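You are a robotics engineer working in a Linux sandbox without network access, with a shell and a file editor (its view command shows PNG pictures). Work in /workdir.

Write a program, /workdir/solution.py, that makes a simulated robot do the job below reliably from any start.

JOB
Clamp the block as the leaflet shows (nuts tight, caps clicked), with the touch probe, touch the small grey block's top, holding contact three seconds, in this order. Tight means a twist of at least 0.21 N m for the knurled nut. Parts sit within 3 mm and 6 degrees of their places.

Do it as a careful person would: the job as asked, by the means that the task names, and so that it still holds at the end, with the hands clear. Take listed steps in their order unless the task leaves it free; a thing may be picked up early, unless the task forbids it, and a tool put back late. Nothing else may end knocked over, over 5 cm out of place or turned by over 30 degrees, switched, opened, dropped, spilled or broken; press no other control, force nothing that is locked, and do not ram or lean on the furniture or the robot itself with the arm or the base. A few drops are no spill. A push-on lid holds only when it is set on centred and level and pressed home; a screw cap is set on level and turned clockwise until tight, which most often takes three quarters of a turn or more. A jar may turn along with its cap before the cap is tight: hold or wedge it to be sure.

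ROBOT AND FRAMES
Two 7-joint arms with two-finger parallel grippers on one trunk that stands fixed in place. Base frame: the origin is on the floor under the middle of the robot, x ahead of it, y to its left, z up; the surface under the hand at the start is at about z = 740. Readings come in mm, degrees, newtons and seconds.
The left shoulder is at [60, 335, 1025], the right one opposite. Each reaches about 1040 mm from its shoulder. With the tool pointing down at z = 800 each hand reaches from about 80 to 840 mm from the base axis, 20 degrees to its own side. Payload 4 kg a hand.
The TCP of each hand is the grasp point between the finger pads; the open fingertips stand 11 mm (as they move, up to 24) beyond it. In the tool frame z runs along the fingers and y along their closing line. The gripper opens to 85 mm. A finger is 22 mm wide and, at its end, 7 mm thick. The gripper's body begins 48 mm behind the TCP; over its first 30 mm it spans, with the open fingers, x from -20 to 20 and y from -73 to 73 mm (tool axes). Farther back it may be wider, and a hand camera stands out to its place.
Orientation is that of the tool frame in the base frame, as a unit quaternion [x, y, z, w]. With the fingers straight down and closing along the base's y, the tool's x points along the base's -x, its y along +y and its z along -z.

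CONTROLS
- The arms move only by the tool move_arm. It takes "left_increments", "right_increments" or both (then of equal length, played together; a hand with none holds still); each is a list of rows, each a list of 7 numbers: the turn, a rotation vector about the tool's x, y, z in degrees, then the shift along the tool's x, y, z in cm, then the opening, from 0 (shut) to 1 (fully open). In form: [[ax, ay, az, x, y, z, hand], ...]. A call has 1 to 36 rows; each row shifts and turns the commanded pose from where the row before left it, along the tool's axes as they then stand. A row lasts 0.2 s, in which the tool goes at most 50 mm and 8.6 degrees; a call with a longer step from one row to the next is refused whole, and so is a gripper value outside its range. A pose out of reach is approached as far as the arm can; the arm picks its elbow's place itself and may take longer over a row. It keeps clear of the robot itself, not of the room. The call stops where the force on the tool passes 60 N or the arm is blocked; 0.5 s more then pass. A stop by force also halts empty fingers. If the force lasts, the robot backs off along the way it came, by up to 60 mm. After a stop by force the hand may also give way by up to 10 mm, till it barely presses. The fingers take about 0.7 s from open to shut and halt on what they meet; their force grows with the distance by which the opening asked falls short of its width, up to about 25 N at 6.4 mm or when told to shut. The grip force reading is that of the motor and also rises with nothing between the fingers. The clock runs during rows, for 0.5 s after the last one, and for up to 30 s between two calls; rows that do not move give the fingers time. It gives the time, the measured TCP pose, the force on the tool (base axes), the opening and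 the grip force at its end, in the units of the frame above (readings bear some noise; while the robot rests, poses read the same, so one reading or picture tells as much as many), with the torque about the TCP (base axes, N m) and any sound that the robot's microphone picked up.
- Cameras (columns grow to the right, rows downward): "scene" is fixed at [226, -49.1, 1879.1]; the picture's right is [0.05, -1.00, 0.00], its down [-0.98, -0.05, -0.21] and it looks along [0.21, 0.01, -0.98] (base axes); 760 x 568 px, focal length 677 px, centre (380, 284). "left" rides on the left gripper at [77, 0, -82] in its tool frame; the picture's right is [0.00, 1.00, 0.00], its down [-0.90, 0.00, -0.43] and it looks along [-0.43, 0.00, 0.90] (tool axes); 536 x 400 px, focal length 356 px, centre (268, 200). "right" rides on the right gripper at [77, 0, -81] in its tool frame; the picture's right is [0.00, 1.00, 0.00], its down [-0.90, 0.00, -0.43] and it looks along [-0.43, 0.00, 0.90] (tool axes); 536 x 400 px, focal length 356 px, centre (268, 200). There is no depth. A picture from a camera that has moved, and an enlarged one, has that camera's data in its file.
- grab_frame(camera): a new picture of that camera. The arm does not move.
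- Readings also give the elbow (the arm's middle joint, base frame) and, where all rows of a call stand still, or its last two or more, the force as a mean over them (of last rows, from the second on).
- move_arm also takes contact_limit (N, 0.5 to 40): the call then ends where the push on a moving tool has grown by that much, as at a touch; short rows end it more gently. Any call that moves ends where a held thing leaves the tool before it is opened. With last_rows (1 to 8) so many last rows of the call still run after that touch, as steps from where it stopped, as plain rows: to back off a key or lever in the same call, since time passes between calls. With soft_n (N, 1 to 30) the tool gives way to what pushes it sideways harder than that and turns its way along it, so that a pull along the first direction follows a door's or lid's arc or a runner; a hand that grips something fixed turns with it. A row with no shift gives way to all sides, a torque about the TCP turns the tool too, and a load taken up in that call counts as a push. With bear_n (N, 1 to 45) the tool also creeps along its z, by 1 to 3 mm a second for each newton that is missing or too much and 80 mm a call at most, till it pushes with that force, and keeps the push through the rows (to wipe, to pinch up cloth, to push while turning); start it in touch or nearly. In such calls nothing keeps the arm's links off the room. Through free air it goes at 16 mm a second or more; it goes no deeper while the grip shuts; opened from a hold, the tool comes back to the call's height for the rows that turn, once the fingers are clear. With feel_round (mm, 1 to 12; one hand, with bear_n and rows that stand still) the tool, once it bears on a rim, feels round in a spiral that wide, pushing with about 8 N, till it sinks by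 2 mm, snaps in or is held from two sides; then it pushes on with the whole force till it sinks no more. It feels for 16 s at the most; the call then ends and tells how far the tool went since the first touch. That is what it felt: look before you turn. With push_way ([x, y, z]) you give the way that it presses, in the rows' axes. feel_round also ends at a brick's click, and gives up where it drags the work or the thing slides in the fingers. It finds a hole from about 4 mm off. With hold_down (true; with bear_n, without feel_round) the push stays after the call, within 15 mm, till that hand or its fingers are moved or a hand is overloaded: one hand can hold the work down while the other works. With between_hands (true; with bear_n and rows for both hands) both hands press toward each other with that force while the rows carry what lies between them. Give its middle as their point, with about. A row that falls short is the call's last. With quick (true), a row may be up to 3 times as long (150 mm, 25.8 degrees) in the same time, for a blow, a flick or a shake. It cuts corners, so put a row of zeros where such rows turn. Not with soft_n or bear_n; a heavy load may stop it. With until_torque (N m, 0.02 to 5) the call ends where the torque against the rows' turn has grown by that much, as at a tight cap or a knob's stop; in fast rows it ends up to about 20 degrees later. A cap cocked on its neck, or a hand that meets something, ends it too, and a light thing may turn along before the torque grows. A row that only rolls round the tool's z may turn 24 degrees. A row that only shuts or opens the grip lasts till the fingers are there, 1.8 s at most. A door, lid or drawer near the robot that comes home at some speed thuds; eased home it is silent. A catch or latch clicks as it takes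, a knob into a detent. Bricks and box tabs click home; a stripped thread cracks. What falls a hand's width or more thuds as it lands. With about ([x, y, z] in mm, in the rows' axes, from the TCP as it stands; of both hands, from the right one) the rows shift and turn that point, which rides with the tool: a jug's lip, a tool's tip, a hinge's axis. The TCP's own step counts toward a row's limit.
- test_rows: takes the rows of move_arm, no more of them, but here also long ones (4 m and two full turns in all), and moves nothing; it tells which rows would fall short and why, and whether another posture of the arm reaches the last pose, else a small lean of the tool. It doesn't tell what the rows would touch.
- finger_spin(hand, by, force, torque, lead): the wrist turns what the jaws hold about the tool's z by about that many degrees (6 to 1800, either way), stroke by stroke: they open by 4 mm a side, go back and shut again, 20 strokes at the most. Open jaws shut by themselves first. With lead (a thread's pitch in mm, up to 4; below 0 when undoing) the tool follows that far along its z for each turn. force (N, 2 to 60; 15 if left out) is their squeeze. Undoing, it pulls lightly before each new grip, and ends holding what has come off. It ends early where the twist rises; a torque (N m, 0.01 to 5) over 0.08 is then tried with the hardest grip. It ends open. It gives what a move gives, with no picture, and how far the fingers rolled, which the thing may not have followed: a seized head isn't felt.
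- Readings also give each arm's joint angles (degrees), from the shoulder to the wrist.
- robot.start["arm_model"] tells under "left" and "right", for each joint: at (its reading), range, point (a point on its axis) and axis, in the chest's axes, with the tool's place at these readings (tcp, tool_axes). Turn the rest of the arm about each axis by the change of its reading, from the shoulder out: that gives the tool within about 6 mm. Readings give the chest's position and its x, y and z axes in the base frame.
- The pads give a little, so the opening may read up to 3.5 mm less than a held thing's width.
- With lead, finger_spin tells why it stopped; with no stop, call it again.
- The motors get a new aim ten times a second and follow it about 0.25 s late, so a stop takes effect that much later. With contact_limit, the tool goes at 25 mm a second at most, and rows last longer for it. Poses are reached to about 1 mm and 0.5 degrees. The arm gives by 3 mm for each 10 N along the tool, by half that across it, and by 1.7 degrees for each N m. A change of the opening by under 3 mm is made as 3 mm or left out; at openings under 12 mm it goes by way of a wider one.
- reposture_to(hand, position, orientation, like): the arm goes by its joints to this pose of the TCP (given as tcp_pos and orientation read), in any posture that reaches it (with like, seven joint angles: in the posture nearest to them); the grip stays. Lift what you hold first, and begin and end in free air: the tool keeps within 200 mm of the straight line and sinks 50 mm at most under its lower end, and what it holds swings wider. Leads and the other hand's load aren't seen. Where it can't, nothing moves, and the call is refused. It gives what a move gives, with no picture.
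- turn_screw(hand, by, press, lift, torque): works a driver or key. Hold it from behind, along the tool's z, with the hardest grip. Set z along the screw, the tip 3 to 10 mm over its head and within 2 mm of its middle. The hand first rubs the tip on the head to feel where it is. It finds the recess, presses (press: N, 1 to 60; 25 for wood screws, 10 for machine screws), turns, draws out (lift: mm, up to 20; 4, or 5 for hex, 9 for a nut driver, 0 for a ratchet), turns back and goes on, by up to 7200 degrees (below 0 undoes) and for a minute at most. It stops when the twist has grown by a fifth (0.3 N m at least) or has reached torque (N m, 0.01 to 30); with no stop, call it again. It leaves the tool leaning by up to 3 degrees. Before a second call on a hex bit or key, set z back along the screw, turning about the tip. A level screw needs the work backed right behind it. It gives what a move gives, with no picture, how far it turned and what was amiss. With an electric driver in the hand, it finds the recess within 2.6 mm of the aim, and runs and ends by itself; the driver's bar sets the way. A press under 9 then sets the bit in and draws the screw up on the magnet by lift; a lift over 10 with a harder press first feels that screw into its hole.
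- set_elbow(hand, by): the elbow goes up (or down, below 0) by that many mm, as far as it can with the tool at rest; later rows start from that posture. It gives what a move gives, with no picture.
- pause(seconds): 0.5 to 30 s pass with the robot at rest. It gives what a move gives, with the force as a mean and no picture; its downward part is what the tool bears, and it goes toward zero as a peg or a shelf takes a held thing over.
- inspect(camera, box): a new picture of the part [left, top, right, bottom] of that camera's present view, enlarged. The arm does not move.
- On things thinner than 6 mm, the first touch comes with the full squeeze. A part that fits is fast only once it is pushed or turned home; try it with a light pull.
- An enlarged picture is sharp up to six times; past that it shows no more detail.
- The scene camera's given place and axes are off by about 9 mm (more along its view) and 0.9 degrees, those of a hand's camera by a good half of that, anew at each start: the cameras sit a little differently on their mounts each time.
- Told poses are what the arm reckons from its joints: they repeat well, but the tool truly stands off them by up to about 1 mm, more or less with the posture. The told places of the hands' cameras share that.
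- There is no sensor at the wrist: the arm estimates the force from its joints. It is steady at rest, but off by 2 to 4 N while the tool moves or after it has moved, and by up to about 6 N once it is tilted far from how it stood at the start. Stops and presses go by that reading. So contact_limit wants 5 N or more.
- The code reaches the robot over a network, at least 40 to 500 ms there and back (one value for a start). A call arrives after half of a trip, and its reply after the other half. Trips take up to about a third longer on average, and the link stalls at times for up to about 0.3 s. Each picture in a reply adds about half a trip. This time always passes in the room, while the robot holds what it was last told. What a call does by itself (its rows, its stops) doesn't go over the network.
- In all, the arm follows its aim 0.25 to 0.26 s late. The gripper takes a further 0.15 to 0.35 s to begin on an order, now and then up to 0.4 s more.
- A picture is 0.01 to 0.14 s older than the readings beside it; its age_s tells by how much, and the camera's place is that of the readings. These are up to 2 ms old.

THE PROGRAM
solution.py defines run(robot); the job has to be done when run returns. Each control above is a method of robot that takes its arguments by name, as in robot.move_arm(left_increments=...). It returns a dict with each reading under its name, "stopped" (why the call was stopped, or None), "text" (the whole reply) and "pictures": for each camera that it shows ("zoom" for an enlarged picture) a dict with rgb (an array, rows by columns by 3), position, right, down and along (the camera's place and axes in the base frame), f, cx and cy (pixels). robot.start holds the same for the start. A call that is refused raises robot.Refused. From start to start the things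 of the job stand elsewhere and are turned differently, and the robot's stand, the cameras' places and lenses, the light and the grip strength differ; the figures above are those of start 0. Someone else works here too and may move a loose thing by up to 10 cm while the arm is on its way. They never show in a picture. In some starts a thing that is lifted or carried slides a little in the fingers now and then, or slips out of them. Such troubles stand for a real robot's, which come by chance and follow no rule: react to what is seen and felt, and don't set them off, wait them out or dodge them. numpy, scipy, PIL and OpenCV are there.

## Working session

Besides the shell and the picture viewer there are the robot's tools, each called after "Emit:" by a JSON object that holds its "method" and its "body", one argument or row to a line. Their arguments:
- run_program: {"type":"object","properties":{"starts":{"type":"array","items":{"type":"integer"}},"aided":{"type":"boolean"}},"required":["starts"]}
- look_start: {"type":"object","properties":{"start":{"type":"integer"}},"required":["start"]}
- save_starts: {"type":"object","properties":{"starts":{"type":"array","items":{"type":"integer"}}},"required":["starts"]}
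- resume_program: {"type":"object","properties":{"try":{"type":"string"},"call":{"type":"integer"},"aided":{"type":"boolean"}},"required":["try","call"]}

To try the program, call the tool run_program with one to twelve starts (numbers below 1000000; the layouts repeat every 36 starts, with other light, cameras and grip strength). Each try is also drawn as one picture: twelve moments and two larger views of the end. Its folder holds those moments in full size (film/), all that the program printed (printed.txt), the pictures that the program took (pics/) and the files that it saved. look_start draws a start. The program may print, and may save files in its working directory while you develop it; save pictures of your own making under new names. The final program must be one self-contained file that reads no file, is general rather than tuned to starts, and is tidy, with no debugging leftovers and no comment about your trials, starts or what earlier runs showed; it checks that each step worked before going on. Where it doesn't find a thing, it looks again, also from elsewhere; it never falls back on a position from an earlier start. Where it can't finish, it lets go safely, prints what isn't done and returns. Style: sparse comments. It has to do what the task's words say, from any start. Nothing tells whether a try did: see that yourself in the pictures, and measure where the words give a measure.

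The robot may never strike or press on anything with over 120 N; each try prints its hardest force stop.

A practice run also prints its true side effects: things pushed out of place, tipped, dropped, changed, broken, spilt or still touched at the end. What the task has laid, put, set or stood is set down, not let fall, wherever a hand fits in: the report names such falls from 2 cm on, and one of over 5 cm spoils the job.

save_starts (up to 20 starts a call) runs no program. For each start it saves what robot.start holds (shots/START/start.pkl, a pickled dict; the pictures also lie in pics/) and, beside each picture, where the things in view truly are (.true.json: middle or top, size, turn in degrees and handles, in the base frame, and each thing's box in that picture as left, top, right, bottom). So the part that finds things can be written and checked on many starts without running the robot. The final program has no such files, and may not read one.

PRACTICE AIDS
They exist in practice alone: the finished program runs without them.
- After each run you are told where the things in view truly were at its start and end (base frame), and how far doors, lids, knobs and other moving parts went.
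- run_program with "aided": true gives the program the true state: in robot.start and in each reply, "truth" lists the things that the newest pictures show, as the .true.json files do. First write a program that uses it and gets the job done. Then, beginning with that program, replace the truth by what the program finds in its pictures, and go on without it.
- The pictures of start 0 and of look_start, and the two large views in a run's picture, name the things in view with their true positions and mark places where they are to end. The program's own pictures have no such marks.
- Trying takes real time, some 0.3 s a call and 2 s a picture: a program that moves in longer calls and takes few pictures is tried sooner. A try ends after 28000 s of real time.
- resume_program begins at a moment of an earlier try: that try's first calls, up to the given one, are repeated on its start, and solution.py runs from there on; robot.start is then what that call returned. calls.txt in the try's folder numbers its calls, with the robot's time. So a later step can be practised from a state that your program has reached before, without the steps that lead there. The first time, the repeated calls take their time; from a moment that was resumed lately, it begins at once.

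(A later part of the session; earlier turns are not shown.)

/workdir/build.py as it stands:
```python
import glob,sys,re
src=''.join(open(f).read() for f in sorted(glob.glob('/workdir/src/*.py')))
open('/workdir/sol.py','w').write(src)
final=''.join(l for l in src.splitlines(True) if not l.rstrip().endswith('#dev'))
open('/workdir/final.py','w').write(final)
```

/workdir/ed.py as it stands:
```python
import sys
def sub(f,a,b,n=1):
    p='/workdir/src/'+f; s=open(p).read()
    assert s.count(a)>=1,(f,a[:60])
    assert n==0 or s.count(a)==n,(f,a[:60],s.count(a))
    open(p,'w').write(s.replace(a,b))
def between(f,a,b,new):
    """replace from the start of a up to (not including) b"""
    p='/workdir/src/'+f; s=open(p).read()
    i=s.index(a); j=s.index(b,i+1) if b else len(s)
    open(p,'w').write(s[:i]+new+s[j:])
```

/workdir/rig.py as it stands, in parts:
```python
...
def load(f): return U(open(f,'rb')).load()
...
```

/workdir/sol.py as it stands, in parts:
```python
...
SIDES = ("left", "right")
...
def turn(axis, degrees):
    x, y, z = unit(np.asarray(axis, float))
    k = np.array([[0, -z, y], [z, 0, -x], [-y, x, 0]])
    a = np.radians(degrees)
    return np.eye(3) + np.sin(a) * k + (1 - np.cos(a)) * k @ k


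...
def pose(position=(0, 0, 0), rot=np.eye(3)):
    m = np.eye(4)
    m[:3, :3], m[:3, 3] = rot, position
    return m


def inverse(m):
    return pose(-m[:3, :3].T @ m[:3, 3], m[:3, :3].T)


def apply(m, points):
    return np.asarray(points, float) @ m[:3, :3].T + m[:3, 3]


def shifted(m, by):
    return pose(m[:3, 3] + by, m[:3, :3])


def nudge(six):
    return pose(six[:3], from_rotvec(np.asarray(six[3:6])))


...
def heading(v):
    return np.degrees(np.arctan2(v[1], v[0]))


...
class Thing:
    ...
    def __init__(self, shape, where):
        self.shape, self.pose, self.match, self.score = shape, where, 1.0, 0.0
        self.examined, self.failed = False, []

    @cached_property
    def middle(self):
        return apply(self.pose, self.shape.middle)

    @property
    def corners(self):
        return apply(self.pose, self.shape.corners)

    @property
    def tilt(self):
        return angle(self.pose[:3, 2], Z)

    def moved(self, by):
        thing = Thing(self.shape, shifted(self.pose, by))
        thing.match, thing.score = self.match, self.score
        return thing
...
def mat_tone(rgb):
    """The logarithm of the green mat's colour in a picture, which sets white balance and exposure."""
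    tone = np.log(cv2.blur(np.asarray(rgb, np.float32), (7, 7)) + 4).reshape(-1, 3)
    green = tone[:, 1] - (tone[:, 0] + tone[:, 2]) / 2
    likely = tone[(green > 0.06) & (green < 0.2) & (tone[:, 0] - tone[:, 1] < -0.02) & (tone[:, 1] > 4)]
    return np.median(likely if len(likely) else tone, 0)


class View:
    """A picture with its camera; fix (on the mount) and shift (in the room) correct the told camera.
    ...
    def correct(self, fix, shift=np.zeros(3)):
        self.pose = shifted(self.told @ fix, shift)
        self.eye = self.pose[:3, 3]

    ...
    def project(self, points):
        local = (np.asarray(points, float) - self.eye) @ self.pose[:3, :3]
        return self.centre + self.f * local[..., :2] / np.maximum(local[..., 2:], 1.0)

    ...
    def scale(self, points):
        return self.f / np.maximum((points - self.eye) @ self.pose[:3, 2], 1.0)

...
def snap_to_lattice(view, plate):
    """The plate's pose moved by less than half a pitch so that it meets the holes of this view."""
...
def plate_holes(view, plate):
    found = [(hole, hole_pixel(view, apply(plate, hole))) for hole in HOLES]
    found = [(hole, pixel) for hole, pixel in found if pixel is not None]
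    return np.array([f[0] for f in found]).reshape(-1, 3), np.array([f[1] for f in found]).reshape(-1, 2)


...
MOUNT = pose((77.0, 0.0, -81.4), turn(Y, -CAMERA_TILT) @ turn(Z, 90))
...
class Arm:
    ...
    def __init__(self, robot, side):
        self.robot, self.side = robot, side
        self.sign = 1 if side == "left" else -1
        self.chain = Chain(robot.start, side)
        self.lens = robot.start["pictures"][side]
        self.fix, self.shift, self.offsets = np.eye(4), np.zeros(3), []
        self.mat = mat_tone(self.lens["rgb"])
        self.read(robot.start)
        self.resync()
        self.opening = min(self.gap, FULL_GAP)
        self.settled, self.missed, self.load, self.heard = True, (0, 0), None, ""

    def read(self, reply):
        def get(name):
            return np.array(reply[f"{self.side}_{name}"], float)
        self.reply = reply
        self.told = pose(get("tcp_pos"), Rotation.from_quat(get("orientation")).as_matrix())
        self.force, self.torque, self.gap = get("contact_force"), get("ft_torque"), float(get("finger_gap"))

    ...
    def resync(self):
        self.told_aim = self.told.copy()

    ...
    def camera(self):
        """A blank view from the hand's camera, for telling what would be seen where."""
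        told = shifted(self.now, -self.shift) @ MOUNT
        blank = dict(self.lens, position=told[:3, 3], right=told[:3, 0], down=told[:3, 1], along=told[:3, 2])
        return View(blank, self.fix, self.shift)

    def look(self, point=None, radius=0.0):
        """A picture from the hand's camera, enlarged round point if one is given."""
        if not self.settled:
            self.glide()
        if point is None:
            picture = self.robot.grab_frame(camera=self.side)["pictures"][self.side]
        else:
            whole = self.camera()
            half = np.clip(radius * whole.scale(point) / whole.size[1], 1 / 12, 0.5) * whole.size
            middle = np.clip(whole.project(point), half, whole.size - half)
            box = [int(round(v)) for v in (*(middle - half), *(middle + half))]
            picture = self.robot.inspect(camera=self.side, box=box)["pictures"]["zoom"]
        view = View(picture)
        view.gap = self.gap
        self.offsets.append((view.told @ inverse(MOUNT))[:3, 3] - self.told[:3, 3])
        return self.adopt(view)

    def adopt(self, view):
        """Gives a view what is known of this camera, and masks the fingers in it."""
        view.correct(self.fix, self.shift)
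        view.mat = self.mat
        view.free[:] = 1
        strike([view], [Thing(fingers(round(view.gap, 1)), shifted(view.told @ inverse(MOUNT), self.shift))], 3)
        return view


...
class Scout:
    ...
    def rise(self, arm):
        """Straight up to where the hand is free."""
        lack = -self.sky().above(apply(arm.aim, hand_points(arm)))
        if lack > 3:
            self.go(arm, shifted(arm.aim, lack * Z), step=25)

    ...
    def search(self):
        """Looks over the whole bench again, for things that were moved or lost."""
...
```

```bash
cd /workdir; python3 - <<'E'
from ed import *
sub('h_arm.py','''        self.fix, self.shift, self.offsets = np.eye(4), np.zeros(3), []
        self.mat = mat_tone(self.lens["rgb"])
        self.read(robot.start)
        self.resync()
''','''        self.fix, self.shift, self.levers = np.eye(4), np.zeros(3), []
        self.mat = mat_tone(self.lens["rgb"])
        self.read(robot.start)
        self.resync()
        self.locate(View(self.lens))
''')
sub('h_arm.py','''    @property
    def offset(self):
        return self.shift + (np.mean(self.offsets[-30:], 0) if self.offsets else 0)
''','''    def locate(self, view):
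        """Splits the camera's told place, seen from the TCP, into its mount on the hand and a level bias of the readings."""
        self.levers.append(np.c_[self.told[:3, :3], X, Y, (view.told - self.told)[:3, 3]])
        rows = np.concatenate(self.levers + [0.2 * np.eye(6)[3:5]])
        fit = np.linalg.lstsq(rows[:, :5], rows[:, 5], rcond=None)[0]
        self.mount, self.bias = pose(fit[:3], MOUNT[:3, :3]), np.r_[fit[3:], 0]

    @property
    def offset(self):
        return self.shift + self.bias
''')
sub('h_arm.py','told = shifted(self.now, -self.shift) @ MOUNT','told = shifted(self.told, self.bias) @ self.mount')
sub('h_arm.py','        self.offsets.append((view.told @ inverse(MOUNT))[:3, 3] - self.told[:3, 3])\n','        self.locate(view)\n')
sub('h_arm.py','shifted(view.told @ inverse(MOUNT), self.shift)','shifted(view.told @ inverse(self.mount), self.shift)')
E
python3 build.py; cat > t43.py <<'E'
import rig,glob,re,sys,json
from rig import *
import sol
from PIL import Image
def calib(views, plate, w):
    state = np.r_[np.zeros(6), plate[:3, 3], heading(plate[:3, 0])]
    for first in (True, False):
        seen = []
        for view in views:
            view.correct(nudge(state[:6]))
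            guess = pose(state[6:9], turn(Z, state[9]))
            holes, pixels = plate_holes(view, snap_to_lattice(view, guess) if first else guess)
            if len(holes) >= 6: seen.append((view, holes, pixels))
        def residuals(x,w):
            fix, where, out = nudge(x[:6]), pose(x[6:9], turn(Z, x[9])), [0.02 * x[:3], [w*(x[8]-758)]]
            for view, holes, pixels in seen:
                view.correct(fix)
                out.append(((view.project(apply(where, holes)) - pixels) / view.scale(x[6:9])).ravel())
            return np.concatenate(out)
        result = least_squares(residuals, state, loss="soft_l1", f_scale=0.4,args=(0,))
        state = result.x
    out=[]
    for ww in w:
        r=least_squares(residuals, state, loss="soft_l1", f_scale=0.4,args=(ww,))
        out.append('z%5.2f fz%5.1f sd%.3f'%(r.x[8]-758,r.x[2],np.std(r.fun[4:])))
    return len(seen),sum(len(s[1]) for s in seen),out
for d in sys.argv[1:]:
    d='runs/'+d
    l=[l for l in open(d+'/log.txt') if ' plate [' in l][0]; n=int(l.split()[0]); p=[float(x) for x in re.findall(r'\[([^\]]*)\]',l)[0].split()]; yaw=float(l.split(']')[1].split()[0])
    for side in SIDES:
        fs=[f for f in sorted(glob.glob(d+f'/pics/*_{side}.json')) if 0<int(f.split('/')[-1][:3])<=n]
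        if side=='left': fs=fs[1:]
        vs=[View(dict(json.load(open(f)),rgb=np.array(Image.open(f[:-4]+'png').convert('RGB')))) for f in fs]
        print(d[9:],side[0],*calib(vs,pose(p,turn(Z,yaw)),(0,0.5,1,2,5)),flush=True)
E
python3 t43.py 019_start87 020_start100 020_start75 020_start73 019_start76 019_start91 020_start72 019_start95
```

```text
start87 l 10 211 ['z 2.65 fz  7.9 sd0.173', 'z 2.63 fz  7.9 sd0.173', 'z 2.60 fz  7.9 sd0.173', 'z 2.56 fz  7.9 sd0.173', 'z 2.41 fz  8.0 sd0.176']
start87 r 6 171 ['z 1.18 fz  2.0 sd0.090', 'z 1.16 fz  2.0 sd0.090', 'z 1.14 fz  2.0 sd0.091', 'z 1.09 fz  2.0 sd0.092', 'z 0.94 fz  2.2 sd0.099']
start100 l 6 119 ['z 2.40 fz  0.9 sd0.294', 'z 2.37 fz  1.0 sd0.294', 'z 2.33 fz  1.0 sd0.294', 'z 2.26 fz  1.0 sd0.295', 'z 2.03 fz  1.2 sd0.300']
start100 r 5 136 ['z-0.76 fz-19.1 sd0.081', 'z-0.74 fz-19.1 sd0.081', 'z-0.71 fz-19.1 sd0.081', 'z-0.66 fz-19.2 sd0.082', 'z-0.49 fz-19.3 sd0.092']
start75 l 10 223 ['z-2.04 fz 14.6 sd0.154', 'z-2.02 fz 14.5 sd0.154', 'z-1.99 fz 14.5 sd0.154', 'z-1.94 fz 14.5 sd0.155', 'z-1.77 fz 14.4 sd0.160']
start75 r 5 141 ['z-0.41 fz-10.7 sd0.078', 'z-0.40 fz-10.8 sd0.078', 'z-0.37 fz-10.8 sd0.078', 'z-0.32 fz-10.8 sd0.080', 'z-0.17 fz-10.9 sd0.088']
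start73 l 9 172 ['z 0.95 fz 12.8 sd0.227', 'z 0.93 fz 12.9 sd0.227', 'z 0.90 fz 12.9 sd0.228', 'z 0.85 fz 12.9 sd0.228', 'z 0.69 fz 13.0 sd0.233']
start73 r 5 112 ['z-1.15 fz 14.9 sd0.063', 'z-1.13 fz 14.9 sd0.063', 'z-1.10 fz 14.9 sd0.063', 'z-1.04 fz 14.8 sd0.066', 'z-0.86 fz 14.7 sd0.081']
start76 l 9 209 ['z 0.55 fz -0.6 sd0.122', 'z 0.54 fz -0.6 sd0.122', 'z 0.51 fz -0.6 sd0.122', 'z 0.46 fz -0.5 sd0.123', 'z 0.31 fz -0.4 sd0.127']
start76 r 6 170 ['z-0.83 fz  7.3 sd0.058', 'z-0.81 fz  7.3 sd0.058', 'z-0.79 fz  7.2 sd0.058', 'z-0.73 fz  7.2 sd0.060', 'z-0.59 fz  7.1 sd0.069']
start91 l 4 94 ['z 0.83 fz -2.4 sd0.101', 'z 0.81 fz -2.4 sd0.101', 'z 0.77 fz -2.4 sd0.102', 'z 0.69 fz -2.4 sd0.104', 'z 0.47 fz -2.2 sd0.120']
start91 r 5 146 ['z-0.80 fz -6.1 sd0.072', 'z-0.78 fz -6.1 sd0.072', 'z-0.76 fz -6.1 sd0.072', 'z-0.71 fz -6.1 sd0.074', 'z-0.56 fz -6.3 sd0.083']
start72 l 10 211 ['z 0.09 fz -3.6 sd0.108', 'z 0.09 fz -3.6 sd0.108', 'z 0.08 fz -3.6 sd0.108', 'z 0.06 fz -3.6 sd0.108', 'z 0.03 fz -3.5 sd0.108']
start72 r 5 143 ['z-0.94 fz-13.2 sd0.125', 'z-0.92 fz-13.2 sd0.125', 'z-0.90 fz-13.3 sd0.125', 'z-0.84 fz-13.3 sd0.127', 'z-0.67 fz-13.4 sd0.134']
start95 l 10 158 ['z 0.91 fz -5.0 sd0.122', 'z 0.89 fz -5.0 sd0.122', 'z 0.86 fz -5.0 sd0.122', 'z 0.81 fz -4.9 sd0.123', 'z 0.66 fz -4.8 sd0.129']
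start95 r 5 137 ['z 0.97 fz -6.6 sd0.128', 'z 0.94 fz -6.6 sd0.128', 'z 0.91 fz -6.6 sd0.128', 'z 0.85 fz -6.5 sd0.129', 'z 0.67 fz -6.4 sd0.137']
```

```bash
cd /workdir; sed -n 74,100p src/c_view.py; cat > t44.py <<'E'
import rig,glob,re,sys,json
from rig import *
import sol
from PIL import Image
def calib(views, plate):
    state = np.r_[np.zeros(6), plate[:3, 3], heading(plate[:3, 0]),0,0,0,0]
    for first in (True, False):
        seen = []
        for view in views:
            view.correct(nudge(state[:6]))
            guess = pose(state[6:9], turn(Z, state[9]))
            holes, pixels = plate_holes(view, snap_to_lattice(view, guess) if first else guess)
            if len(holes) >= 6: seen.append((view, holes, pixels))
        def residuals(x,w):
            fix, where, out = nudge(x[:6]), pose(x[6:9], turn(Z, x[9])), [0.02 * x[:3], x[10:]*w]
            for view, holes, pixels in seen:
                view.correct(fix)
                p=(view.project(apply(where, holes))-view.centre)/view.f
                p=p*(1+x[10]/100+x[11]/100*(p**2).sum(1,keepdims=True))*view.f+view.centre+x[12:14]
                out.append(((p - pixels) / view.scale(x[6:9])).ravel())
            return np.concatenate(out)
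        result = least_squares(residuals, state, loss="soft_l1", f_scale=0.4,args=(np.array([1e3]*4),))
        state = result.x
    out=[]
    for ww in ([1e3]*4,[0.01,1e3,1e3,1e3],[1e3,0.01,1e3,1e3],[0.01,0.01,1e3,1e3],[0.01]*4):
        r=least_squares(residuals, state, loss="soft_l1", f_scale=0.4,args=(np.array(ww),))
        out.append('z%5.2f fz%5.1f f%5.2f k%5.2f sd%.3f'%(r.x[8]-758,r.x[2],r.x[10],r.x[11],np.std(r.fun[7:])))
    per=[]; k=7
    for s in seen: per.append(result.fun[k:k+2*len(s[1])].reshape(-1,2)); k+=2*len(s[1])
    return ' | '.join(out), '\n      ', ' '.join('%d:%.2f,%.2f/%.2f'%(len(q),*q.mean(0),(q-q.mean(0)).std()) for q in per)
for d in sys.argv[1:]:
    d='runs/'+d
    l=[l for l in open(d+'/log.txt') if ' plate [' in l][0]; n=int(l.split()[0]); p=[float(x) for x in re.findall(r'\[([^\]]*)\]',l)[0].split()]; yaw=float(l.split(']')[1].split()[0])
    for side in SIDES:
        fs=[f for f in sorted(glob.glob(d+f'/pics/*_{side}.json')) if 0<int(f.split('/')[-1][:3])<=n]
        if side=='left': fs=fs[1:]
        vs=[View(dict(json.load(open(f)),rgb=np.array(Image.open(f[:-4]+'png').convert('RGB')))) for f in fs]
        print(d[9:],side[0],*calib(vs,pose(p,turn(Z,yaw))),flush=True)
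E
python3 t44.py 019_start87 020_start100 020_start75 020_start73 019_start76
```

```text
    def project(self, points):
        local = (np.asarray(points, float) - self.eye) @ self.pose[:3, :3]
        return self.centre + self.f * local[..., :2] / np.maximum(local[..., 2:], 1.0)

    def ray(self, pixels):
        flat = (np.asarray(pixels, float) - self.centre) / self.f
        return np.concatenate([flat, np.ones_like(flat[..., :1])], -1) @ self.pose[:3, :3].T

    def at_height(self, pixels, z):
        rays = self.ray(pixels)
        return self.eye + rays * (z - self.eye[2]) / rays[..., 2:]

    def behind(self, x):
        """A mask of where the picture shows the bench's plane beyond x."""
        return self.at_height(np.indices(self.size).T, BENCH_Z)[..., 0] > x

    def scale(self, points):
        return self.f / np.maximum((points - self.eye) @ self.pose[:3, 2], 1.0)

    def sample(self, pixels, image):
        grid = np.asarray(pixels, np.float32)
        if grid.size == 0:
            return np.zeros(grid.shape[:-1] + image.shape[2:], np.float32)
        values = cv2.remap(image, grid if grid.ndim == 3 else grid.reshape(1, -1, 2), None, cv2.INTER_LINEAR)
        return values.reshape(grid.shape[:-1] + image.shape[2:])

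    def shows(self, pixels):
start87 l z 2.65 fz  7.9 f 0.00 k 0.00 sd0.173 | z 2.65 fz  7.5 f 0.11 k 0.00 sd0.172 | z 2.65 fz  7.8 f 0.00 k 0.14 sd0.171 | z 2.65 fz  7.5 f 0.07 k 0.12 sd0.171 | z 2.71 fz  7.1 f 0.21 k-0.09 sd0.159 
       31:-0.29,-0.11/0.10 19:0.03,-0.03/0.03 30:0.04,-0.03/0.10 31:0.06,0.01/0.07 31:-0.15,0.12/0.10 29:0.12,-0.11/0.04 11:0.17,-0.08/0.06 11:0.21,0.03/0.05 12:0.14,0.28/0.09 6:-0.13,0.65/0.06
start87 r z 1.18 fz  2.0 f-0.00 k-0.00 sd0.090 | z 1.19 fz  2.4 f-0.13 k 0.00 sd0.089 | z 1.18 fz  2.0 f-0.00 k-0.04 sd0.090 | z 1.19 fz  2.4 f-0.14 k 0.06 sd0.089 | z 1.19 fz  2.4 f-0.13 k 0.02 sd0.088 
       31:-0.12,-0.06/0.04 19:0.11,0.04/0.04 31:-0.04,-0.02/0.06 30:-0.04,0.02/0.07 30:0.08,0.03/0.10 30:0.07,0.02/0.05
start100 l z 2.40 fz  0.9 f 0.00 k 0.00 sd0.294 | z 2.39 fz  0.4 f 0.19 k 0.00 sd0.293 | z 2.42 fz  0.4 f-0.00 k 0.92 sd0.272 | z 2.43 fz  0.6 f-0.08 k 0.93 sd0.273 | z 2.44 fz  0.3 f 0.01 k 0.97 sd0.271 
       21:0.14,-0.20/0.06 8:-0.23,0.09/0.06 26:-0.18,0.13/0.06 28:-0.15,-0.13/0.10 29:0.61,0.06/0.22 7:-0.37,0.37/0.05
start100 r z-0.76 fz-19.1 f 0.00 k 0.00 sd0.081 | z-0.76 fz-19.2 f 0.04 k 0.00 sd0.081 | z-0.75 fz-19.2 f-0.00 k 0.30 sd0.078 | z-0.75 fz-19.2 f-0.01 k 0.31 sd0.078 | z-0.76 fz-19.0 f-0.04 k 0.04 sd0.075 
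       31:-0.03,-0.06/0.08 17:-0.01,0.01/0.05 30:-0.02,0.02/0.07 29:0.01,0.02/0.05 29:0.06,0.03/0.09
start75 l z-2.04 fz 14.6 f-0.00 k-0.00 sd0.154 | z-2.05 fz 15.6 f-0.34 k-0.00 sd0.146 | z-2.06 fz 14.7 f-0.00 k-0.20 sd0.151 | z-2.06 fz 15.6 f-0.30 k-0.12 sd0.145 | z-2.14 fz 16.6 f-0.58 k-0.31 sd0.127 
       33:-0.04,0.06/0.09 19:0.15,-0.23/0.08 32:0.04,0.03/0.10 32:-0.05,0.05/0.07 31:-0.02,-0.23/0.15 33:-0.05,0.19/0.10 14:-0.03,0.13/0.10 10:0.14,-0.02/0.10 13:-0.06,-0.15/0.08 6:0.16,-0.17/0.07
start75 r z-0.41 fz-10.7 f-0.00 k 0.00 sd0.078 | z-0.40 fz-10.6 f-0.06 k 0.00 sd0.078 | z-0.40 fz-10.8 f-0.00 k 0.07 sd0.078 | z-0.39 fz-10.6 f-0.08 k 0.09 sd0.078 | z-0.38 fz-10.7 f-0.05 k 0.04 sd0.077 
       33:-0.03,-0.04/0.04 19:0.07,0.05/0.04 27:-0.07,-0.07/0.03 31:-0.07,0.05/0.04 31:0.14,0.02/0.04
start73 l z 0.95 fz 12.8 f 0.00 k 0.00 sd0.227 | z 0.98 fz 10.6 f 0.75 k 0.00 sd0.204 | z 0.96 fz 12.7 f 0.00 k 0.26 sd0.227 | z 0.98 fz 10.7 f 0.74 k 0.02 sd0.205 | z 0.94 fz 11.6 f 0.47 k-0.15 sd0.192 
       30:0.25,0.58/0.04 14:0.05,-0.05/0.06 29:-0.02,-0.00/0.11 29:0.00,-0.03/0.07 29:-0.11,-0.02/0.12 13:-0.01,-0.12/0.05 10:-0.24,-0.30/0.05 8:-0.05,-0.19/0.03 10:-0.15,-0.33/0.04
start73 r z-1.15 fz 14.9 f-0.00 k 0.00 sd0.063 | z-1.14 fz 15.2 f-0.10 k 0.00 sd0.062 | z-1.15 fz 14.9 f-0.00 k 0.03 sd0.063 | z-1.14 fz 15.2 f-0.10 k 0.06 sd0.062 | z-1.14 fz 15.1 f-0.08 k 0.06 sd0.061 
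       21:0.00,-0.01/0.03 6:0.04,0.00/0.05 27:-0.04,-0.03/0.05 29:-0.04,0.03/0.06 29:0.07,0.01/0.05
start76 l z 0.55 fz -0.6 f 0.00 k 0.00 sd0.122 | z 0.55 fz -1.7 f 0.33 k 0.00 sd0.115 | z 0.55 fz -0.7 f 0.00 k 0.17 sd0.120 | z 0.55 fz -1.6 f 0.30 k 0.08 sd0.115 | z 0.60 fz -2.2 f 0.45 k 0.04 sd0.104 
       33:0.06,0.07/0.05 18:0.10,0.17/0.04 30:-0.07,0.04/0.07 31:-0.04,-0.05/0.07 30:0.09,0.11/0.05 32:-0.05,-0.25/0.08 13:0.04,0.06/0.06 10:0.03,-0.11/0.07 12:-0.21,-0.04/0.04
start76 r z-0.83 fz  7.3 f 0.00 k 0.00 sd0.058 | z-0.83 fz  7.0 f 0.09 k 0.00 sd0.056 | z-0.82 fz  7.2 f 0.00 k 0.11 sd0.057 | z-0.83 fz  7.0 f 0.08 k 0.08 sd0.056 | z-0.83 fz  6.9 f 0.08 k 0.16 sd0.056 
       32:-0.04,-0.01/0.04 18:0.04,0.10/0.02 28:0.06,0.00/0.03 30:0.01,-0.05/0.03 30:-0.07,0.03/0.03 32:0.02,-0.03/0.04
```

```bash
cd /workdir; cat > t45.py <<'E'
import re,glob,sys,numpy as np
for d in sorted(glob.glob('runs/019_*')+glob.glob('runs/020_*')):
    rows={'left':[],'right':[]}; L=open(d+'/log.txt').read().splitlines()
    for l in L:
        m=re.search(r' hop \S+ (left|right) grip.*?<(\w+) \[[^,]*,[^,]*, ([\d.]+)\].*?rise([\d.]+)',l)
        if m: side=m[1]; kind=m[2]; z=float(m[3]); rise=float(m[4])
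        if ' shut ' in l and rise>0.05 and z<750:
            v=[[float(x) for x in s.split()] for s in re.findall(r'\[([-\d. e]+)\]',l)]
            rows[side].append('%s %.1f/%.0f'%(kind,v[0][2],v[1][2]))
        if ' touch ' in l and 'STOP' in l or ' touch stopped' in l: rows[side].append('TOUCH '+re.findall(r'\[([-\d. e]+)\]',l)[0].split()[-1])
    print(d[5:],rows)
E
python3 t45.py
```

```text
019_start76 {'left': ['TOUCH -1.31'], 'right': ['pin 0.1/-3']}
019_start78 {'left': ['TOUCH 3.09'], 'right': ['pin -0.1/-1', 'post -0.1/0']}
019_start81 {'left': ['bush -0.1/-2', 'TOUCH 1.71'], 'right': []}
019_start84 {'left': ['nut -0.3/4'], 'right': ['post -0.0/2', 'TOUCH 0.16']}
019_start87 {'left': ['post 0.4/-1'], 'right': ['pin -0.0/-2']}
019_start91 {'left': [], 'right': ['cap 0.5/0', 'TOUCH 3.31']}
019_start93 {'left': ['nut 0.3/2'], 'right': ['TOUCH 1.04']}
019_start94 {'left': [], 'right': ['TOUCH 0.91']}
019_start95 {'left': ['pin 0.4/-1', 'post -0.0/0'], 'right': ['TOUCH -1.05']}
019_start97 {'left': ['pin -0.2/1', 'clamp 0.3/1', 'nut 0.5/0', 'TOUCH 3.12'], 'right': ['post 0.4/1', 'cap 0.2/-0']}
020_start100 {'left': ['bush 1.4/2'], 'right': ['pin 0.4/0', 'pin -0.1/-1']}
020_start101 {'left': ['TOUCH -0.57'], 'right': []}
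020_start102 {'left': ['pin 0.3/1', 'cap 0.9/1'], 'right': ['pin 0.3/-1', 'TOUCH -0.55']}
020_start106 {'left': ['pin 0.5/2', 'clamp 0.8/2', 'nut 0.4/-2'], 'right': ['pin 0.3/0', 'TOUCH 0.68']}
020_start107 {'left': ['post 0.4/1'], 'right': ['TOUCH -0.62']}
020_start72 {'left': [], 'right': ['TOUCH -2.44']}
020_start73 {'left': [], 'right': ['TOUCH 0.3']}
020_start75 {'left': ['TOUCH -0.16'], 'right': []}
020_start77 {'left': [], 'right': ['TOUCH 1.01']}
020_start98 {'left': [], 'right': ['TOUCH -0.89']}
```

```bash
cd /workdir; cat src/i_bench.py; grep -n -A32 '^def scan' src/e_fit.py; sed -n 205,222p runs/020_start106/log.txt | cut -c1-220
```

```text
# ---------------------------------------------------------------- what is on the bench

STOCK = {COPPER: 1, PROBE: 1, BLOCK: 1, STRAP: 2, WASHER: 2, POST: 2, BUSH: 2, CAP: 2, NUT: 2, PIN: 4}
FAMILIES = [("copper", (COPPER,)), ("gold", (PROBE,)), ("grey", (BLOCK,)), ("blue", (STRAP,)), ("steel", (WASHER,)),
            ("red", (POST,)), ("gold", (BUSH, CAP)), ("black", (PIN, NUT))]
FAMILY = {shape: family for _, family in FAMILIES for shape in family}
COLOUR = {family: colour for colour, family in FAMILIES}
SURE = {BLOCK: 1.0, PROBE: 0.4, COPPER: 0.45, STRAP: 0.5, PIN: 0.5, CAP: 0.6}
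BOARD_LEAN = 30.0
BOARD_HEIGHT = 270.0


def vote(views, images, grid, z):
    """The mean of the images over the views that see each cell at height z."""
    total = sum(view.level(image * view.free, grid, z) for view, image in zip(views, images))
    return total / (sum(view.level(view.free, grid, z) for view in views) + 0.3)


def peaks(image, radius, count, least):
    rows, columns = np.nonzero((image >= cv2.dilate(image, disc(radius).astype(np.uint8))) & (image > least))
    order = np.argsort(-image[rows, columns])[:count]
    return list(zip(rows[order], columns[order]))


class Bench:
    """The fixture plate, the furniture, the parts that are built in and the loose ones, as the pictures show them.

    Once it is thorough, it reckons with parts that have fallen any way up.
    """

    def __init__(self, plate, views):
        self.plate = plate
        centre = plate[:2, 3]
        halves = [view.halved() for view in views]
        self.front = find_front(halves, plate)
        self.area = Grid((self.front, centre[1] - 400), centre + (330, 440), 3.0)
        self.furniture = [Thing(PLATE, plate)] + [Thing(STUD, plate @ pose((0, 2 * PITCH * way, 0))) for way in (1, -1)]
        self.boards = find_boards(halves, plate)
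        self.clutter = Relief([], Grid(self.area.low - (0, 150), centre + (360, 590), 4.0))
        self.parts, self.built, self.leads, self.thorough = [], [], [], False
        self.find_furniture([view.without(self.boards) for view in views])
        self.sort_out(views)

    def sort_out(self, views):
        """Looks through views of the whole bench for the parts that are missing."""
        for view in views:
            self.mark_furniture(view)
        strike(views, self.boards + self.parts + [thing for thing in self.furniture if thing.shape is CAN])
        self.leads = []
        self.recognise(views, {shape: self.lacks(shape) for shape in STOCK})

    @property
    def hub(self):
        """The place on the bench that both hands reach best."""
        return np.array([self.plate[0, 3] - 170, self.plate[1, 3] / 2, BENCH_Z])

    def lacks(self, shape):
        return STOCK[shape] - sum(thing.shape is shape for thing in self.parts + self.built)

    def around(self, point, distance, but=()):
        """The things that come within about that distance of point, seen from above."""
        return [thing for thing in self.furniture + self.built + self.parts + self.boards if thing not in but
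                and np.linalg.norm((thing.middle - point)[:2]) < distance + thing.shape.radius]

    def relief(self, point, reach, step, but=()):
        grid = Grid(point[:2] - reach, point[:2] + reach, step)
        relief = Relief(self.around(point, 1.2 * reach, but), grid)
        relief.heights = np.maximum(relief.heights, self.clutter.at(grid.points(0)))
        return relief

    def ground(self, point, but=()):
        """What a thing near point can rest on."""
        things = [thing for thing in self.around(point, 100, but) if thing.shape not in (STUD, PEG)]
        ground = Relief([thing for thing in things if thing in self.furniture], Grid(point[:2] - 120, point[:2] + 120, 1.0))
        ground.drill(self.holes())
        for thing in things:
            for piece in thing.shape.solids if thing not in self.furniture else []:
                ground.add(piece, thing.pose)
        return ground.widened(-2)

    def free_spots(self, part):
        """Two places on the bare bench with room for a part and a hand, near the middle."""
        relief = self.relief(self.hub, 400, 5.0, [part])
        points = relief.grid.points(BENCH_Z)
        bare = (relief.heights < BENCH_Z + 1) & (points[..., 0] > max(self.front + 25, 270)) & (np.abs(points[..., 1] - self.plate[1, 3]) < 350)
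        room = 5 * ndimage.distance_transform_edt(np.pad(bare, 1))[1:-1, 1:-1] - part.shape.radius
        worth = np.where(room > 6, 100 + np.minimum(room, 60) - 0.15 * np.linalg.norm(points - self.hub, axis=2), 0)
        return [relief.grid.place(cell) for cell in peaks(worth.astype(np.float32), 10, 2, 0)]

    def find_clutter(self, views):
        """Whatever else stands about, as high as no picture shows the bare bench through it."""
        views = [view.halved() for view in views]
        strike(views, self.furniture + self.parts + self.built, 2)
        grid = self.clutter.grid
        standing = grid.points(0)[..., 0] > self.front + 15
        self.clutter.heights[:] = BENCH_Z
        for z in BENCH_Z + np.arange(3, 105, 9):
            seen = sum(view.level(view.free, grid, z) for view in views)
            bare = sum(view.level(view.likeness("floor") * view.free, grid, z) for view in views)
            standing = ndimage.binary_opening(standing & (seen > 0.9) & (bare < 0.6), disc(3))
            self.clutter.heights[standing] = z + 9

    def find_furniture(self, views):
        """The racks, the probe's holder and the can, each by its size among the grey things beside the plate.

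        The copper plate, which hides much of its rack, counts as grey.
        """
        self.recognise(views, {COPPER: 1})
        covers, self.parts = self.parts, []
        small = [view.halved() for view in views]
        for shape, size, level in ((RACK, (176, 172), 8), (RAILS, (144, 128), 8), (HOLDER, (50, 50), 8), (CAN, (52, 52), 96)):
            images = [view.likeness("grey") * ~view.outline(self.furniture, 1) for view in small]
            grey = vote(small, images, self.area, BENCH_Z + level)
            for part in covers:
                cv2.fillConvexPoly(grey, cv2.convexHull(self.area.cell(part.corners)[:, ::-1].astype(np.int32)), 0.7)
            cells = np.round(np.array(size[::-1]) / self.area.step).astype(int)
            turns = [self.plate[:3, :3] @ turn(Z, 90 * k) for k in range(4 // shape.turns if shape.turns else 1)]
            fits = []
            for cell in peaks(1.6 * cv2.blur(grey, cells) - cv2.blur(grey, cells + 12), 8, 6, 0.1):
                point = np.r_[self.area.place(cell), BENCH_Z + shape.middle[2]]
                chosen = best_views(views, point, 0.6 * shape.radius, 4)
                if chosen and all(fit.match < 0.45 for fit in fits):
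                    thing = scan(shape, chosen, point, turns, (24, 24, 0), 3.0)[0]
                    thing = refine(thing, chosen, reaches=(4, 3, 2), slack=(20, 20, 0, 0, 0, 10))
                    fits.append(judge(thing, [Witness(view, shape, thing.middle, 2) for view in chosen]))
            for thing in sorted((fit for fit in fits if fit.match > 0.15), key=lambda fit: fit.match)[-1:]:
                self.furniture.append(thing)
                if shape is RACK:
                    self.furniture += [Thing(PEG, thing.pose @ pose(np.add(at, 18 * Z))) for at in RACK_PEGS]
                    self.furniture += [Thing(BOSS, thing.pose @ pose(np.add(at, 18 * Z))) for at in RACK_PEGS[:2]]

    def holes(self):
        racks = [thing.pose for thing in self.furniture if thing.shape is RACK]
        return [self.plate @ pose(at) for at in HOLES] + [rack @ pose(np.add(at, 18 * Z)) for rack in racks for at in RACK_HOLES]

    def mark_furniture(self, view):
        dark = [Thing(HOLE, where) for where in self.holes()] + [thing for thing in self.furniture if thing.shape is HOLDER]
        light = np.log(cv2.blur(view.light, (3, 3)) + 4) - float(view.mat.mean())
        grey = self.furniture + [thing for thing in self.built if thing.shape is BLOCK]
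        view.plain = np.maximum(view.outline(grey, 1) * ramp(light, -0.55, -0.35), view.outline(dark, 1))

    def blobs(self, shape, colour, views, grid):
        """Places where a colour shows in a patch of about the shape's size, each with its strength; lines count less."""
        images = [np.maximum(view.evidence(colour), 0) * view.behind(self.front + 3) for view in views]
        if colour == "steel":
            images = [image * ~view.outline(self.furniture[:1] + self.built, 1) for view, image in zip(views, images)]
        size = {COPPER: 14, BLOCK: 14, STRAP: 6, PROBE: 7}.get(shape, 4) / grid.step
        heights, worth = BENCH_Z + np.array([7, 14, 21, 28, 35] + [42, 49] * (shape is PROBE or bool(self.built))), []
        for z in heights:
            votes = vote(views, images, grid, z)
            if shape not in (COPPER, BLOCK, STRAP):
                lines = [cv2.morphologyEx(votes, cv2.MORPH_OPEN, np.ones(box, np.uint8)) for box in ((1, 23), (23, 1))]
                votes -= 0.6 * np.maximum(*lines)
            worth.append(cv2.GaussianBlur(votes, (0, 0), size) - 0.6 * cv2.GaussianBlur(votes, (0, 0), 3 * size))
        best, level = np.max(worth, 0), np.argmax(worth, 0)
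        return [(np.r_[grid.place(cell), heights[level[cell]]], best[cell])
                for cell in peaks(best, max(2 * size, 3), 6 if shape.turns else 50, 0.04)]

    def scan_over(self, shape, views, point, ways, spread, step):
        """A scan of the places near point where the shape is neither sunk in something nor in mid-air."""
        low, high = self.ground(point), self.relief(point, 120, 3.0).widened(shape.radius / 2)
        return scan(shape, views, point, ways, spread, step,
                    lambda at: (at[:, 2] > low.at(at) - 1) & (at[:, 2] < high.at(at) + 0.8 * shape.radius + 3))

    def tiles(self, size):
        """Points on the plate and the racks, no more than size apart."""
        for top in [thing for thing in self.furniture if thing.shape in (PLATE, RACK, RAILS)]:
            half = top.shape.pieces[0].corners.max(0)
            steps = [np.linspace(-end, end, 2 * int(2 * end / size) + 3)[1::2] for end in half[:2] + 20]
            yield from (apply(top.pose, (x, y, half[2] + 16)) for x, y in itertools.product(*steps))

    def outlines(self, shape, views):
        """Places on and beside the furniture where a shape's outline shows, for where its colour does not stand out."""
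        ways = attitudes(shape) if self.thorough else [np.eye(3)]
        found = []
        for point in self.tiles(110 if shape.turns else 62):
            chosen = best_views(views, point, 30, 3 if shape.turns else 4)
            if chosen and not shape.turns:
                found += self.scan_over(shape, chosen, point, ways, (30, 30, 48 if self.built else 24), 2.0)[:1]
            elif chosen and all(fit.match < 0.3 for fit in found):
                found.append(self.fit_tumbled(shape, chosen, point))
        for guess in unlike(likeliest(found), 6, np.inf, shape.radius):
            chosen = best_views(views, guess.middle, 0.6 * shape.radius, 4)
            if chosen:
                fit = self.fit_among([guess], chosen, 1)
                yield fit.middle, 0.05 + 2 * max(fit.match - 0.2, 0)

    def fit_among(self, guesses, views, tries, but=()):
        point, large = guesses[0].middle, guesses[0].shape.turns > 0
        return polish(guesses, views, tries, self.ground(point, but), self.around(point, 80 if large else 60, but), 6.0 if large else 4.0)

    def fit_tumbled(self, shape, views, point):
        """The best fit of a large part near point, whatever way it lies."""
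        places = [point + (x, y, 10) for x in (-24, 24) for y in (-24, 24)]
        rough = [guess for place in places for guess in self.scan_over(shape, views, place, tumbles(shape), (25, 25, 35), 5.0)[:60]]
        finer = [scan(shape, views, guess.middle, wobbles(guess.pose[:3, :3], 9), (9, 9, 9), 3.0)[0]
                 for guess in unlike(likeliest(rough), 16, 25, 25)]
        return likeliest(self.fit_among([guess], views, 1) for guess in likeliest(finer)[:5])[0]

    def fit_blob(self, shapes, views, point):
        """The best fit to a blob; of a small part, only as it stands upright."""
        chosen = best_views(views, point, 30 if shapes[0].turns else 12, 3 if shapes[0].turns else 4)
        if not chosen:
            return None
        if shapes[0].turns:
            rough = sketch(shapes[0], chosen, point)
            return self.fit_near(rough, best_views(views, rough.middle, 30, 5) or chosen)
        guesses = [scan(shape, chosen, point, [np.eye(3)], (6, 6, 8), 2.0)[0] for shape in shapes]
        fits = [self.fit_among([guess], chosen, 1) for guess in guesses if guess.score > 1.5 * guess.shape.radius]
        return max(fits, key=lambda thing: thing.score, default=None)

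    def fit_near(self, guess, views):
        """The best fit of a large part that lies about as guessed, or end for end."""
        shape, axis = guess.shape, 2 if guess.shape is PROBE else 0
        ways = [rot for rot in attitudes(shape) if abs(rot[:2, axis] @ unit(guess.pose[:2, axis])) > 0.92
                and (shape is not PROBE or rot[:, 2] @ guess.pose[:3, 2] > 0)]
        return self.fit_among(scan(shape, views, guess.middle, ways, (9, 9, 9), 3.0), views, 2, [guess])

    def fit_large(self, shape, views, point, known):
        fit = self.fit_near(known or sketch(shape, views, point), views)
        fits = [fit, self.fit_among([known], views, 1, [known])] if known else [fit]
        if max(fit.match for fit in fits) < 0.3 + 0.2 * self.thorough or self.thorough and shape is STRAP:
            fits.append(self.fit_tumbled(shape, views, point))
        return likeliest(fits)[0]

    def fit_any_way(self, family, views, point):
        """The best fit of any of some round shapes near point, whatever way it lies."""
        small, fits = [view.around(point, 45, 1.0) for view in views], []
        blobs = self.blobs(family[0], COLOUR[family], small, Grid(point[:2] - 30, point[:2] + 33, 3.0))
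        seeds = [seed for seed, _ in blobs if np.linalg.norm(seed - point) > 5
                 and all(part.distance(seed) > 3 for part in self.parts + self.built)]
        for seed in [point] + seeds[:2]:
            if all(fit.match < 0.55 for fit in fits):
                fits += [self.fit_among(scan(shape, views, seed, attitudes(shape), (shape.radius / 2, shape.radius / 2, 6), 2.0), views, 4)
                         for shape in family]
        return likeliest(fits)[0]

    def candidates(self, colour, family, views, small):
        yield from self.blobs(family[0], colour, small, self.area)
        for shape in family:
            if self.lacks(shape) and (shape in (WASHER, NUT) or self.thorough and colour not in HUES):
                yield from self.outlines(shape, views)

    def recognise(self, views, wanted):
        """Adds what is surely there of the wanted parts and strikes it from the views; keeps other blobs as leads."""
        halves = [view.halved() for view in views]
        for colour, family in FAMILIES:
            count, known, leads = sum(wanted.get(shape, 0) for shape in family), len(self.parts), []
            if count <= 0:
                continue
            alike = [thing for thing in self.built if COLOUR[FAMILY[thing.shape]] == colour]
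            own, small = ([view.without(alike) for view in group] for group in (views, halves))
            for point, strength in self.candidates(colour, family, own, small):
                if all(thing.distance(point) > 4 for thing in self.parts[known:]):
                    thing = self.fit_blob(family, own, point)
                    sure = thing and thing.match > SURE.get(thing.shape, 0.66) and self.lacks(thing.shape) > 0
                    if sure and not any(overlap(thing, other) for other in self.parts + self.built):
                        self.parts.append(thing)
                    else:
                        leads.append((strength + (max(thing.match - 0.2, 0) if thing else 0), family, point))
                if len(self.parts) == known + count:
                    leads = []
                    break
            strike(views + halves, self.parts[known:])
            self.leads += [lead for lead in leads if all(thing.distance(lead[2]) > 4 for thing in self.parts[known:])]
        self.leads.sort(key=lambda lead: -lead[0])


def sketch(shape, views, point):
    """A first guess at a large part from a point in its coloured patch."""
    if shape is PROBE:
        fits = [scan(shape, views, point - 49 * ways[0][:, 2], ways, (4, 4, 8), 4.0)[0]
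                for ways in np.reshape(attitudes(shape), (-1, 6, 3, 3))[:, ::2]]
        return likeliest(fits)[0]
    level = [rot for rot in attitudes(shape) if rot[2, 2] > 0.999]
    if shape is BLOCK:
        return scan(shape, views, np.r_[point[:2], BENCH_Z + 38], level, (40, 40, 8), 4.0)[0]
    return scan(shape, views, point, level, (28, 28, 4), 4.0)[0]


def find_front(views, plate):
    """The x at which the bench begins."""
    grid = Grid(plate[:2, 3] - (480, 250), plate[:2, 3] + (-150, 250), 3.0)
    bare = vote(views, [view.likeness("floor") for view in views], grid, BENCH_Z).mean(1)
    return grid.place((np.argmax(ndimage.minimum_filter1d(bare, 9) > 0.45) - 4, 0))[0]


def find_boards(views, plate):
    """The boards that lean back behind the plate, from where their paper begins."""
    grid = Grid(plate[:2, 3] + (100, -700), plate[:2, 3] + (420, 750), 3.0)
    paper = vote(views, [view.likeness("paper") for view in views], grid, BENCH_Z) > 0.35
    paper = cv2.morphologyEx(paper.astype(np.uint8), cv2.MORPH_CLOSE, disc(2).astype(np.uint8))
    labels, count = ndimage.label(paper)
    boards = []
    for label in range(1, count + 1):
        mask = labels == label
        columns = np.nonzero(mask.any(0))[0]
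        if mask.sum() * grid.step ** 2 < 4000 or len(columns) < 20:
            continue
        front = grid.place(np.c_[mask.argmax(0)[columns], columns])
        pairs = [(a, b) for a, b in itertools.combinations(front[::4], 2) if abs(b[0] - a[0]) < 0.3 * (b[1] - a[1])]
        edge = max((front[np.abs((front - a) @ unit((b - a)[::-1] * [1, -1])) < 4] for a, b in pairs), key=len, default=front)
        line, ends = np.polyfit(edge[:, 1], edge[:, 0], 1), edge[[0, -1], 1]
        where = pose((np.polyval(line, ends.mean()), ends.mean(), BENCH_Z), turn(Z, -np.degrees(np.arctan(line[0]))))
        depth, half = BOARD_HEIGHT * np.tan(np.radians(BOARD_LEAN)), (ends[1] - ends[0]) / 2 + 8
        side = [(-2, 0), (depth, BOARD_HEIGHT), (depth + 60, BOARD_HEIGHT), (depth + 60, 0)]
        boards.append(Thing(Shape("board", [prism("paper", side, (-half, half))]), where))
    return boards


def overlap(one, other):
    """Whether two things take up the same room."""
    for a, b in ((one, other), (other, one)):
        points = apply(inverse(b.pose) @ a.pose, 0.8 * a.shape.faces[:, :3] + 0.2 * a.shape.middle)
        if np.mean(b.shape.distance(points) < -1) > 0.08:
            return True
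    return False
151:def scan(shape, views, point, rotations, spread, step, allowed=None):
152-    """For each rotation the best of the allowed places for the shape's middle near point, the likeliest first."""
153-    witnesses = [Witness(view, shape, point, max(spread) + 2, step) for view in views]
154-    moves = np.stack(np.meshgrid(*[np.arange(-(r // step), r // step + 1) * step for r in spread]), -1).reshape(-1, 3)
155-    moves = moves[allowed(point + moves)] if allowed else moves
156-    shifts = [witness.shifts(point, moves) for witness in witnesses]
157-    found = []
158-    for rot in rotations if len(moves) else []:
159-        where = pose(point - rot @ shape.middle, rot)
160-        score = sum(witness.weigh(where, *shift) for witness, shift in zip(witnesses, shifts)) / len(views)
161-        found.append(Thing(shape, shifted(where, moves[score.argmax()])))
162-        found[-1].score = score.max()
163-    return likeliest(found)
164-
165-
166-def likeliest(things):
167-    return sorted(things, key=lambda thing: -thing.score)
168-
169-
170-def unlike(things, count, degrees, distance=np.inf):
171-    """The first so many things that differ from each other by that turn or that distance."""
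172-    kept = []
173-    for thing in things:
174-        if len(kept) < count and all(turned(thing.shape, thing.pose, other.pose) > degrees
175-                                     or np.linalg.norm(thing.middle - other.middle) > distance for other in kept):
176-            kept.append(thing)
177-    return kept
178-
179-
180-def levelled(thing):
181-    """The thing turned about its middle so that its z is plumb."""
182-    up = Z if thing.tilt < 90 else -Z
183-    return Thing(thing.shape, pose(thing.middle, swing(thing.pose[:3, 2], up)) @ shifted(thing.pose, -thing.middle))
535 913/1111/172 shut 22.0 22 [ 0.68 -0.48  0.83] [-2.5 -2.6  2.3] 
540 927/1129/172 load 0.47 0.47 [-0.13  0.01 -0.01] [-0.   -0.17  0.  ] 22.0 [n059]
542 931/1133/172 set down None [ 0.53 -0.04  0.83] [-1.4 -2.9 -1.3] 
545 934/1136/172 hop 12.3 right grip 0 c0.0 <clamp [394.1, 75.1, 745.9] t0 h45 m1.00> (c0.0 yaw45 tilt0 open33 rise0.0) -> <clamp [594.0, -46.8, 775.9] t0 h89 m1.00> (c0.3 yaw89 tilt0 open33 rise0.0) 
548 944/1145/172 sight <clamp [393.6, 74.3, 745.9] t0 h44 m0.76> [-0.48 -0.75 -0.  ] [n060]
550 948/1147/172 down None [ 0.23 -0.17 -0.46] [-4.9 -0.2  0. ] 
551 949/1149/172 shut 22.0 22 [-0.27 -0.07 -0.36] [-4.7 -1.  -0.2] 
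554 954/1155/172 MISHAP strap clamp: slipped out of the hand  
600 1014/1215/176 leads [] [(0.61, 'clamp', [468.0, 50.0, 754.0]), (0.6, 'clamp', [480.0, 77.0, 754.0])] [n061]
606 1024/1248/199 examine [468.09  50.19 754.  ] <clamp [477.1, 70.3, 751.2] t89 h65 m0.75> [36, 36, 37] [n062]
606 1024/1249/200 search [<probe [471.6, -69.4, 753.8] t90 h-71 m0.57>, <washer [613.2, 247.3, 767.1] t0 h36 m0.71>, <washer [613.2, 201.0, 767.1] t0 h-34 m0.65>, <nut [749.4, 293.1, 748.1] t0 h100 m0.63>, <cap [445.2, 1
606 1024/1250/202 hop 50.4 left grip 90 c8.5 <clamp [477.1, 70.3, 751.2] t89 h65 m0.75> (c3.5 yaw66 tilt44 open23 rise0.0) -> <clamp [394.1, 75.1, 779.0] t90 h135 m1.00> (c4.8 yaw-135 tilt45 open23 rise0.0) 
608 1056/1272/202 sight <clamp [478.0, 70.0, 751.2] t89 h65 m0.63> [ 0.89 -0.29  0.  ] [n063]
610 1060/1274/202 down None [-0.26 -0.21 -0.33] [-0.6 -0.4  3.3] 
611 1061/1275/202 shut 12.0 12 [-0.16 -0.21 -0.03] [-0.2 -0.8  3.4] 
615 1070/1287/202 load 0.44 0.44 [-0.06  0.08  0.07] [0.01 0.35 0.02] 12.0 [n064]
617 1074/1291/202 set down None [-0.02 -0.41  0.35] [-1.1 -1.6  1.8] 
626 1084/1301/203 MISHAP list index out of range Traceback (most recent call last):
```

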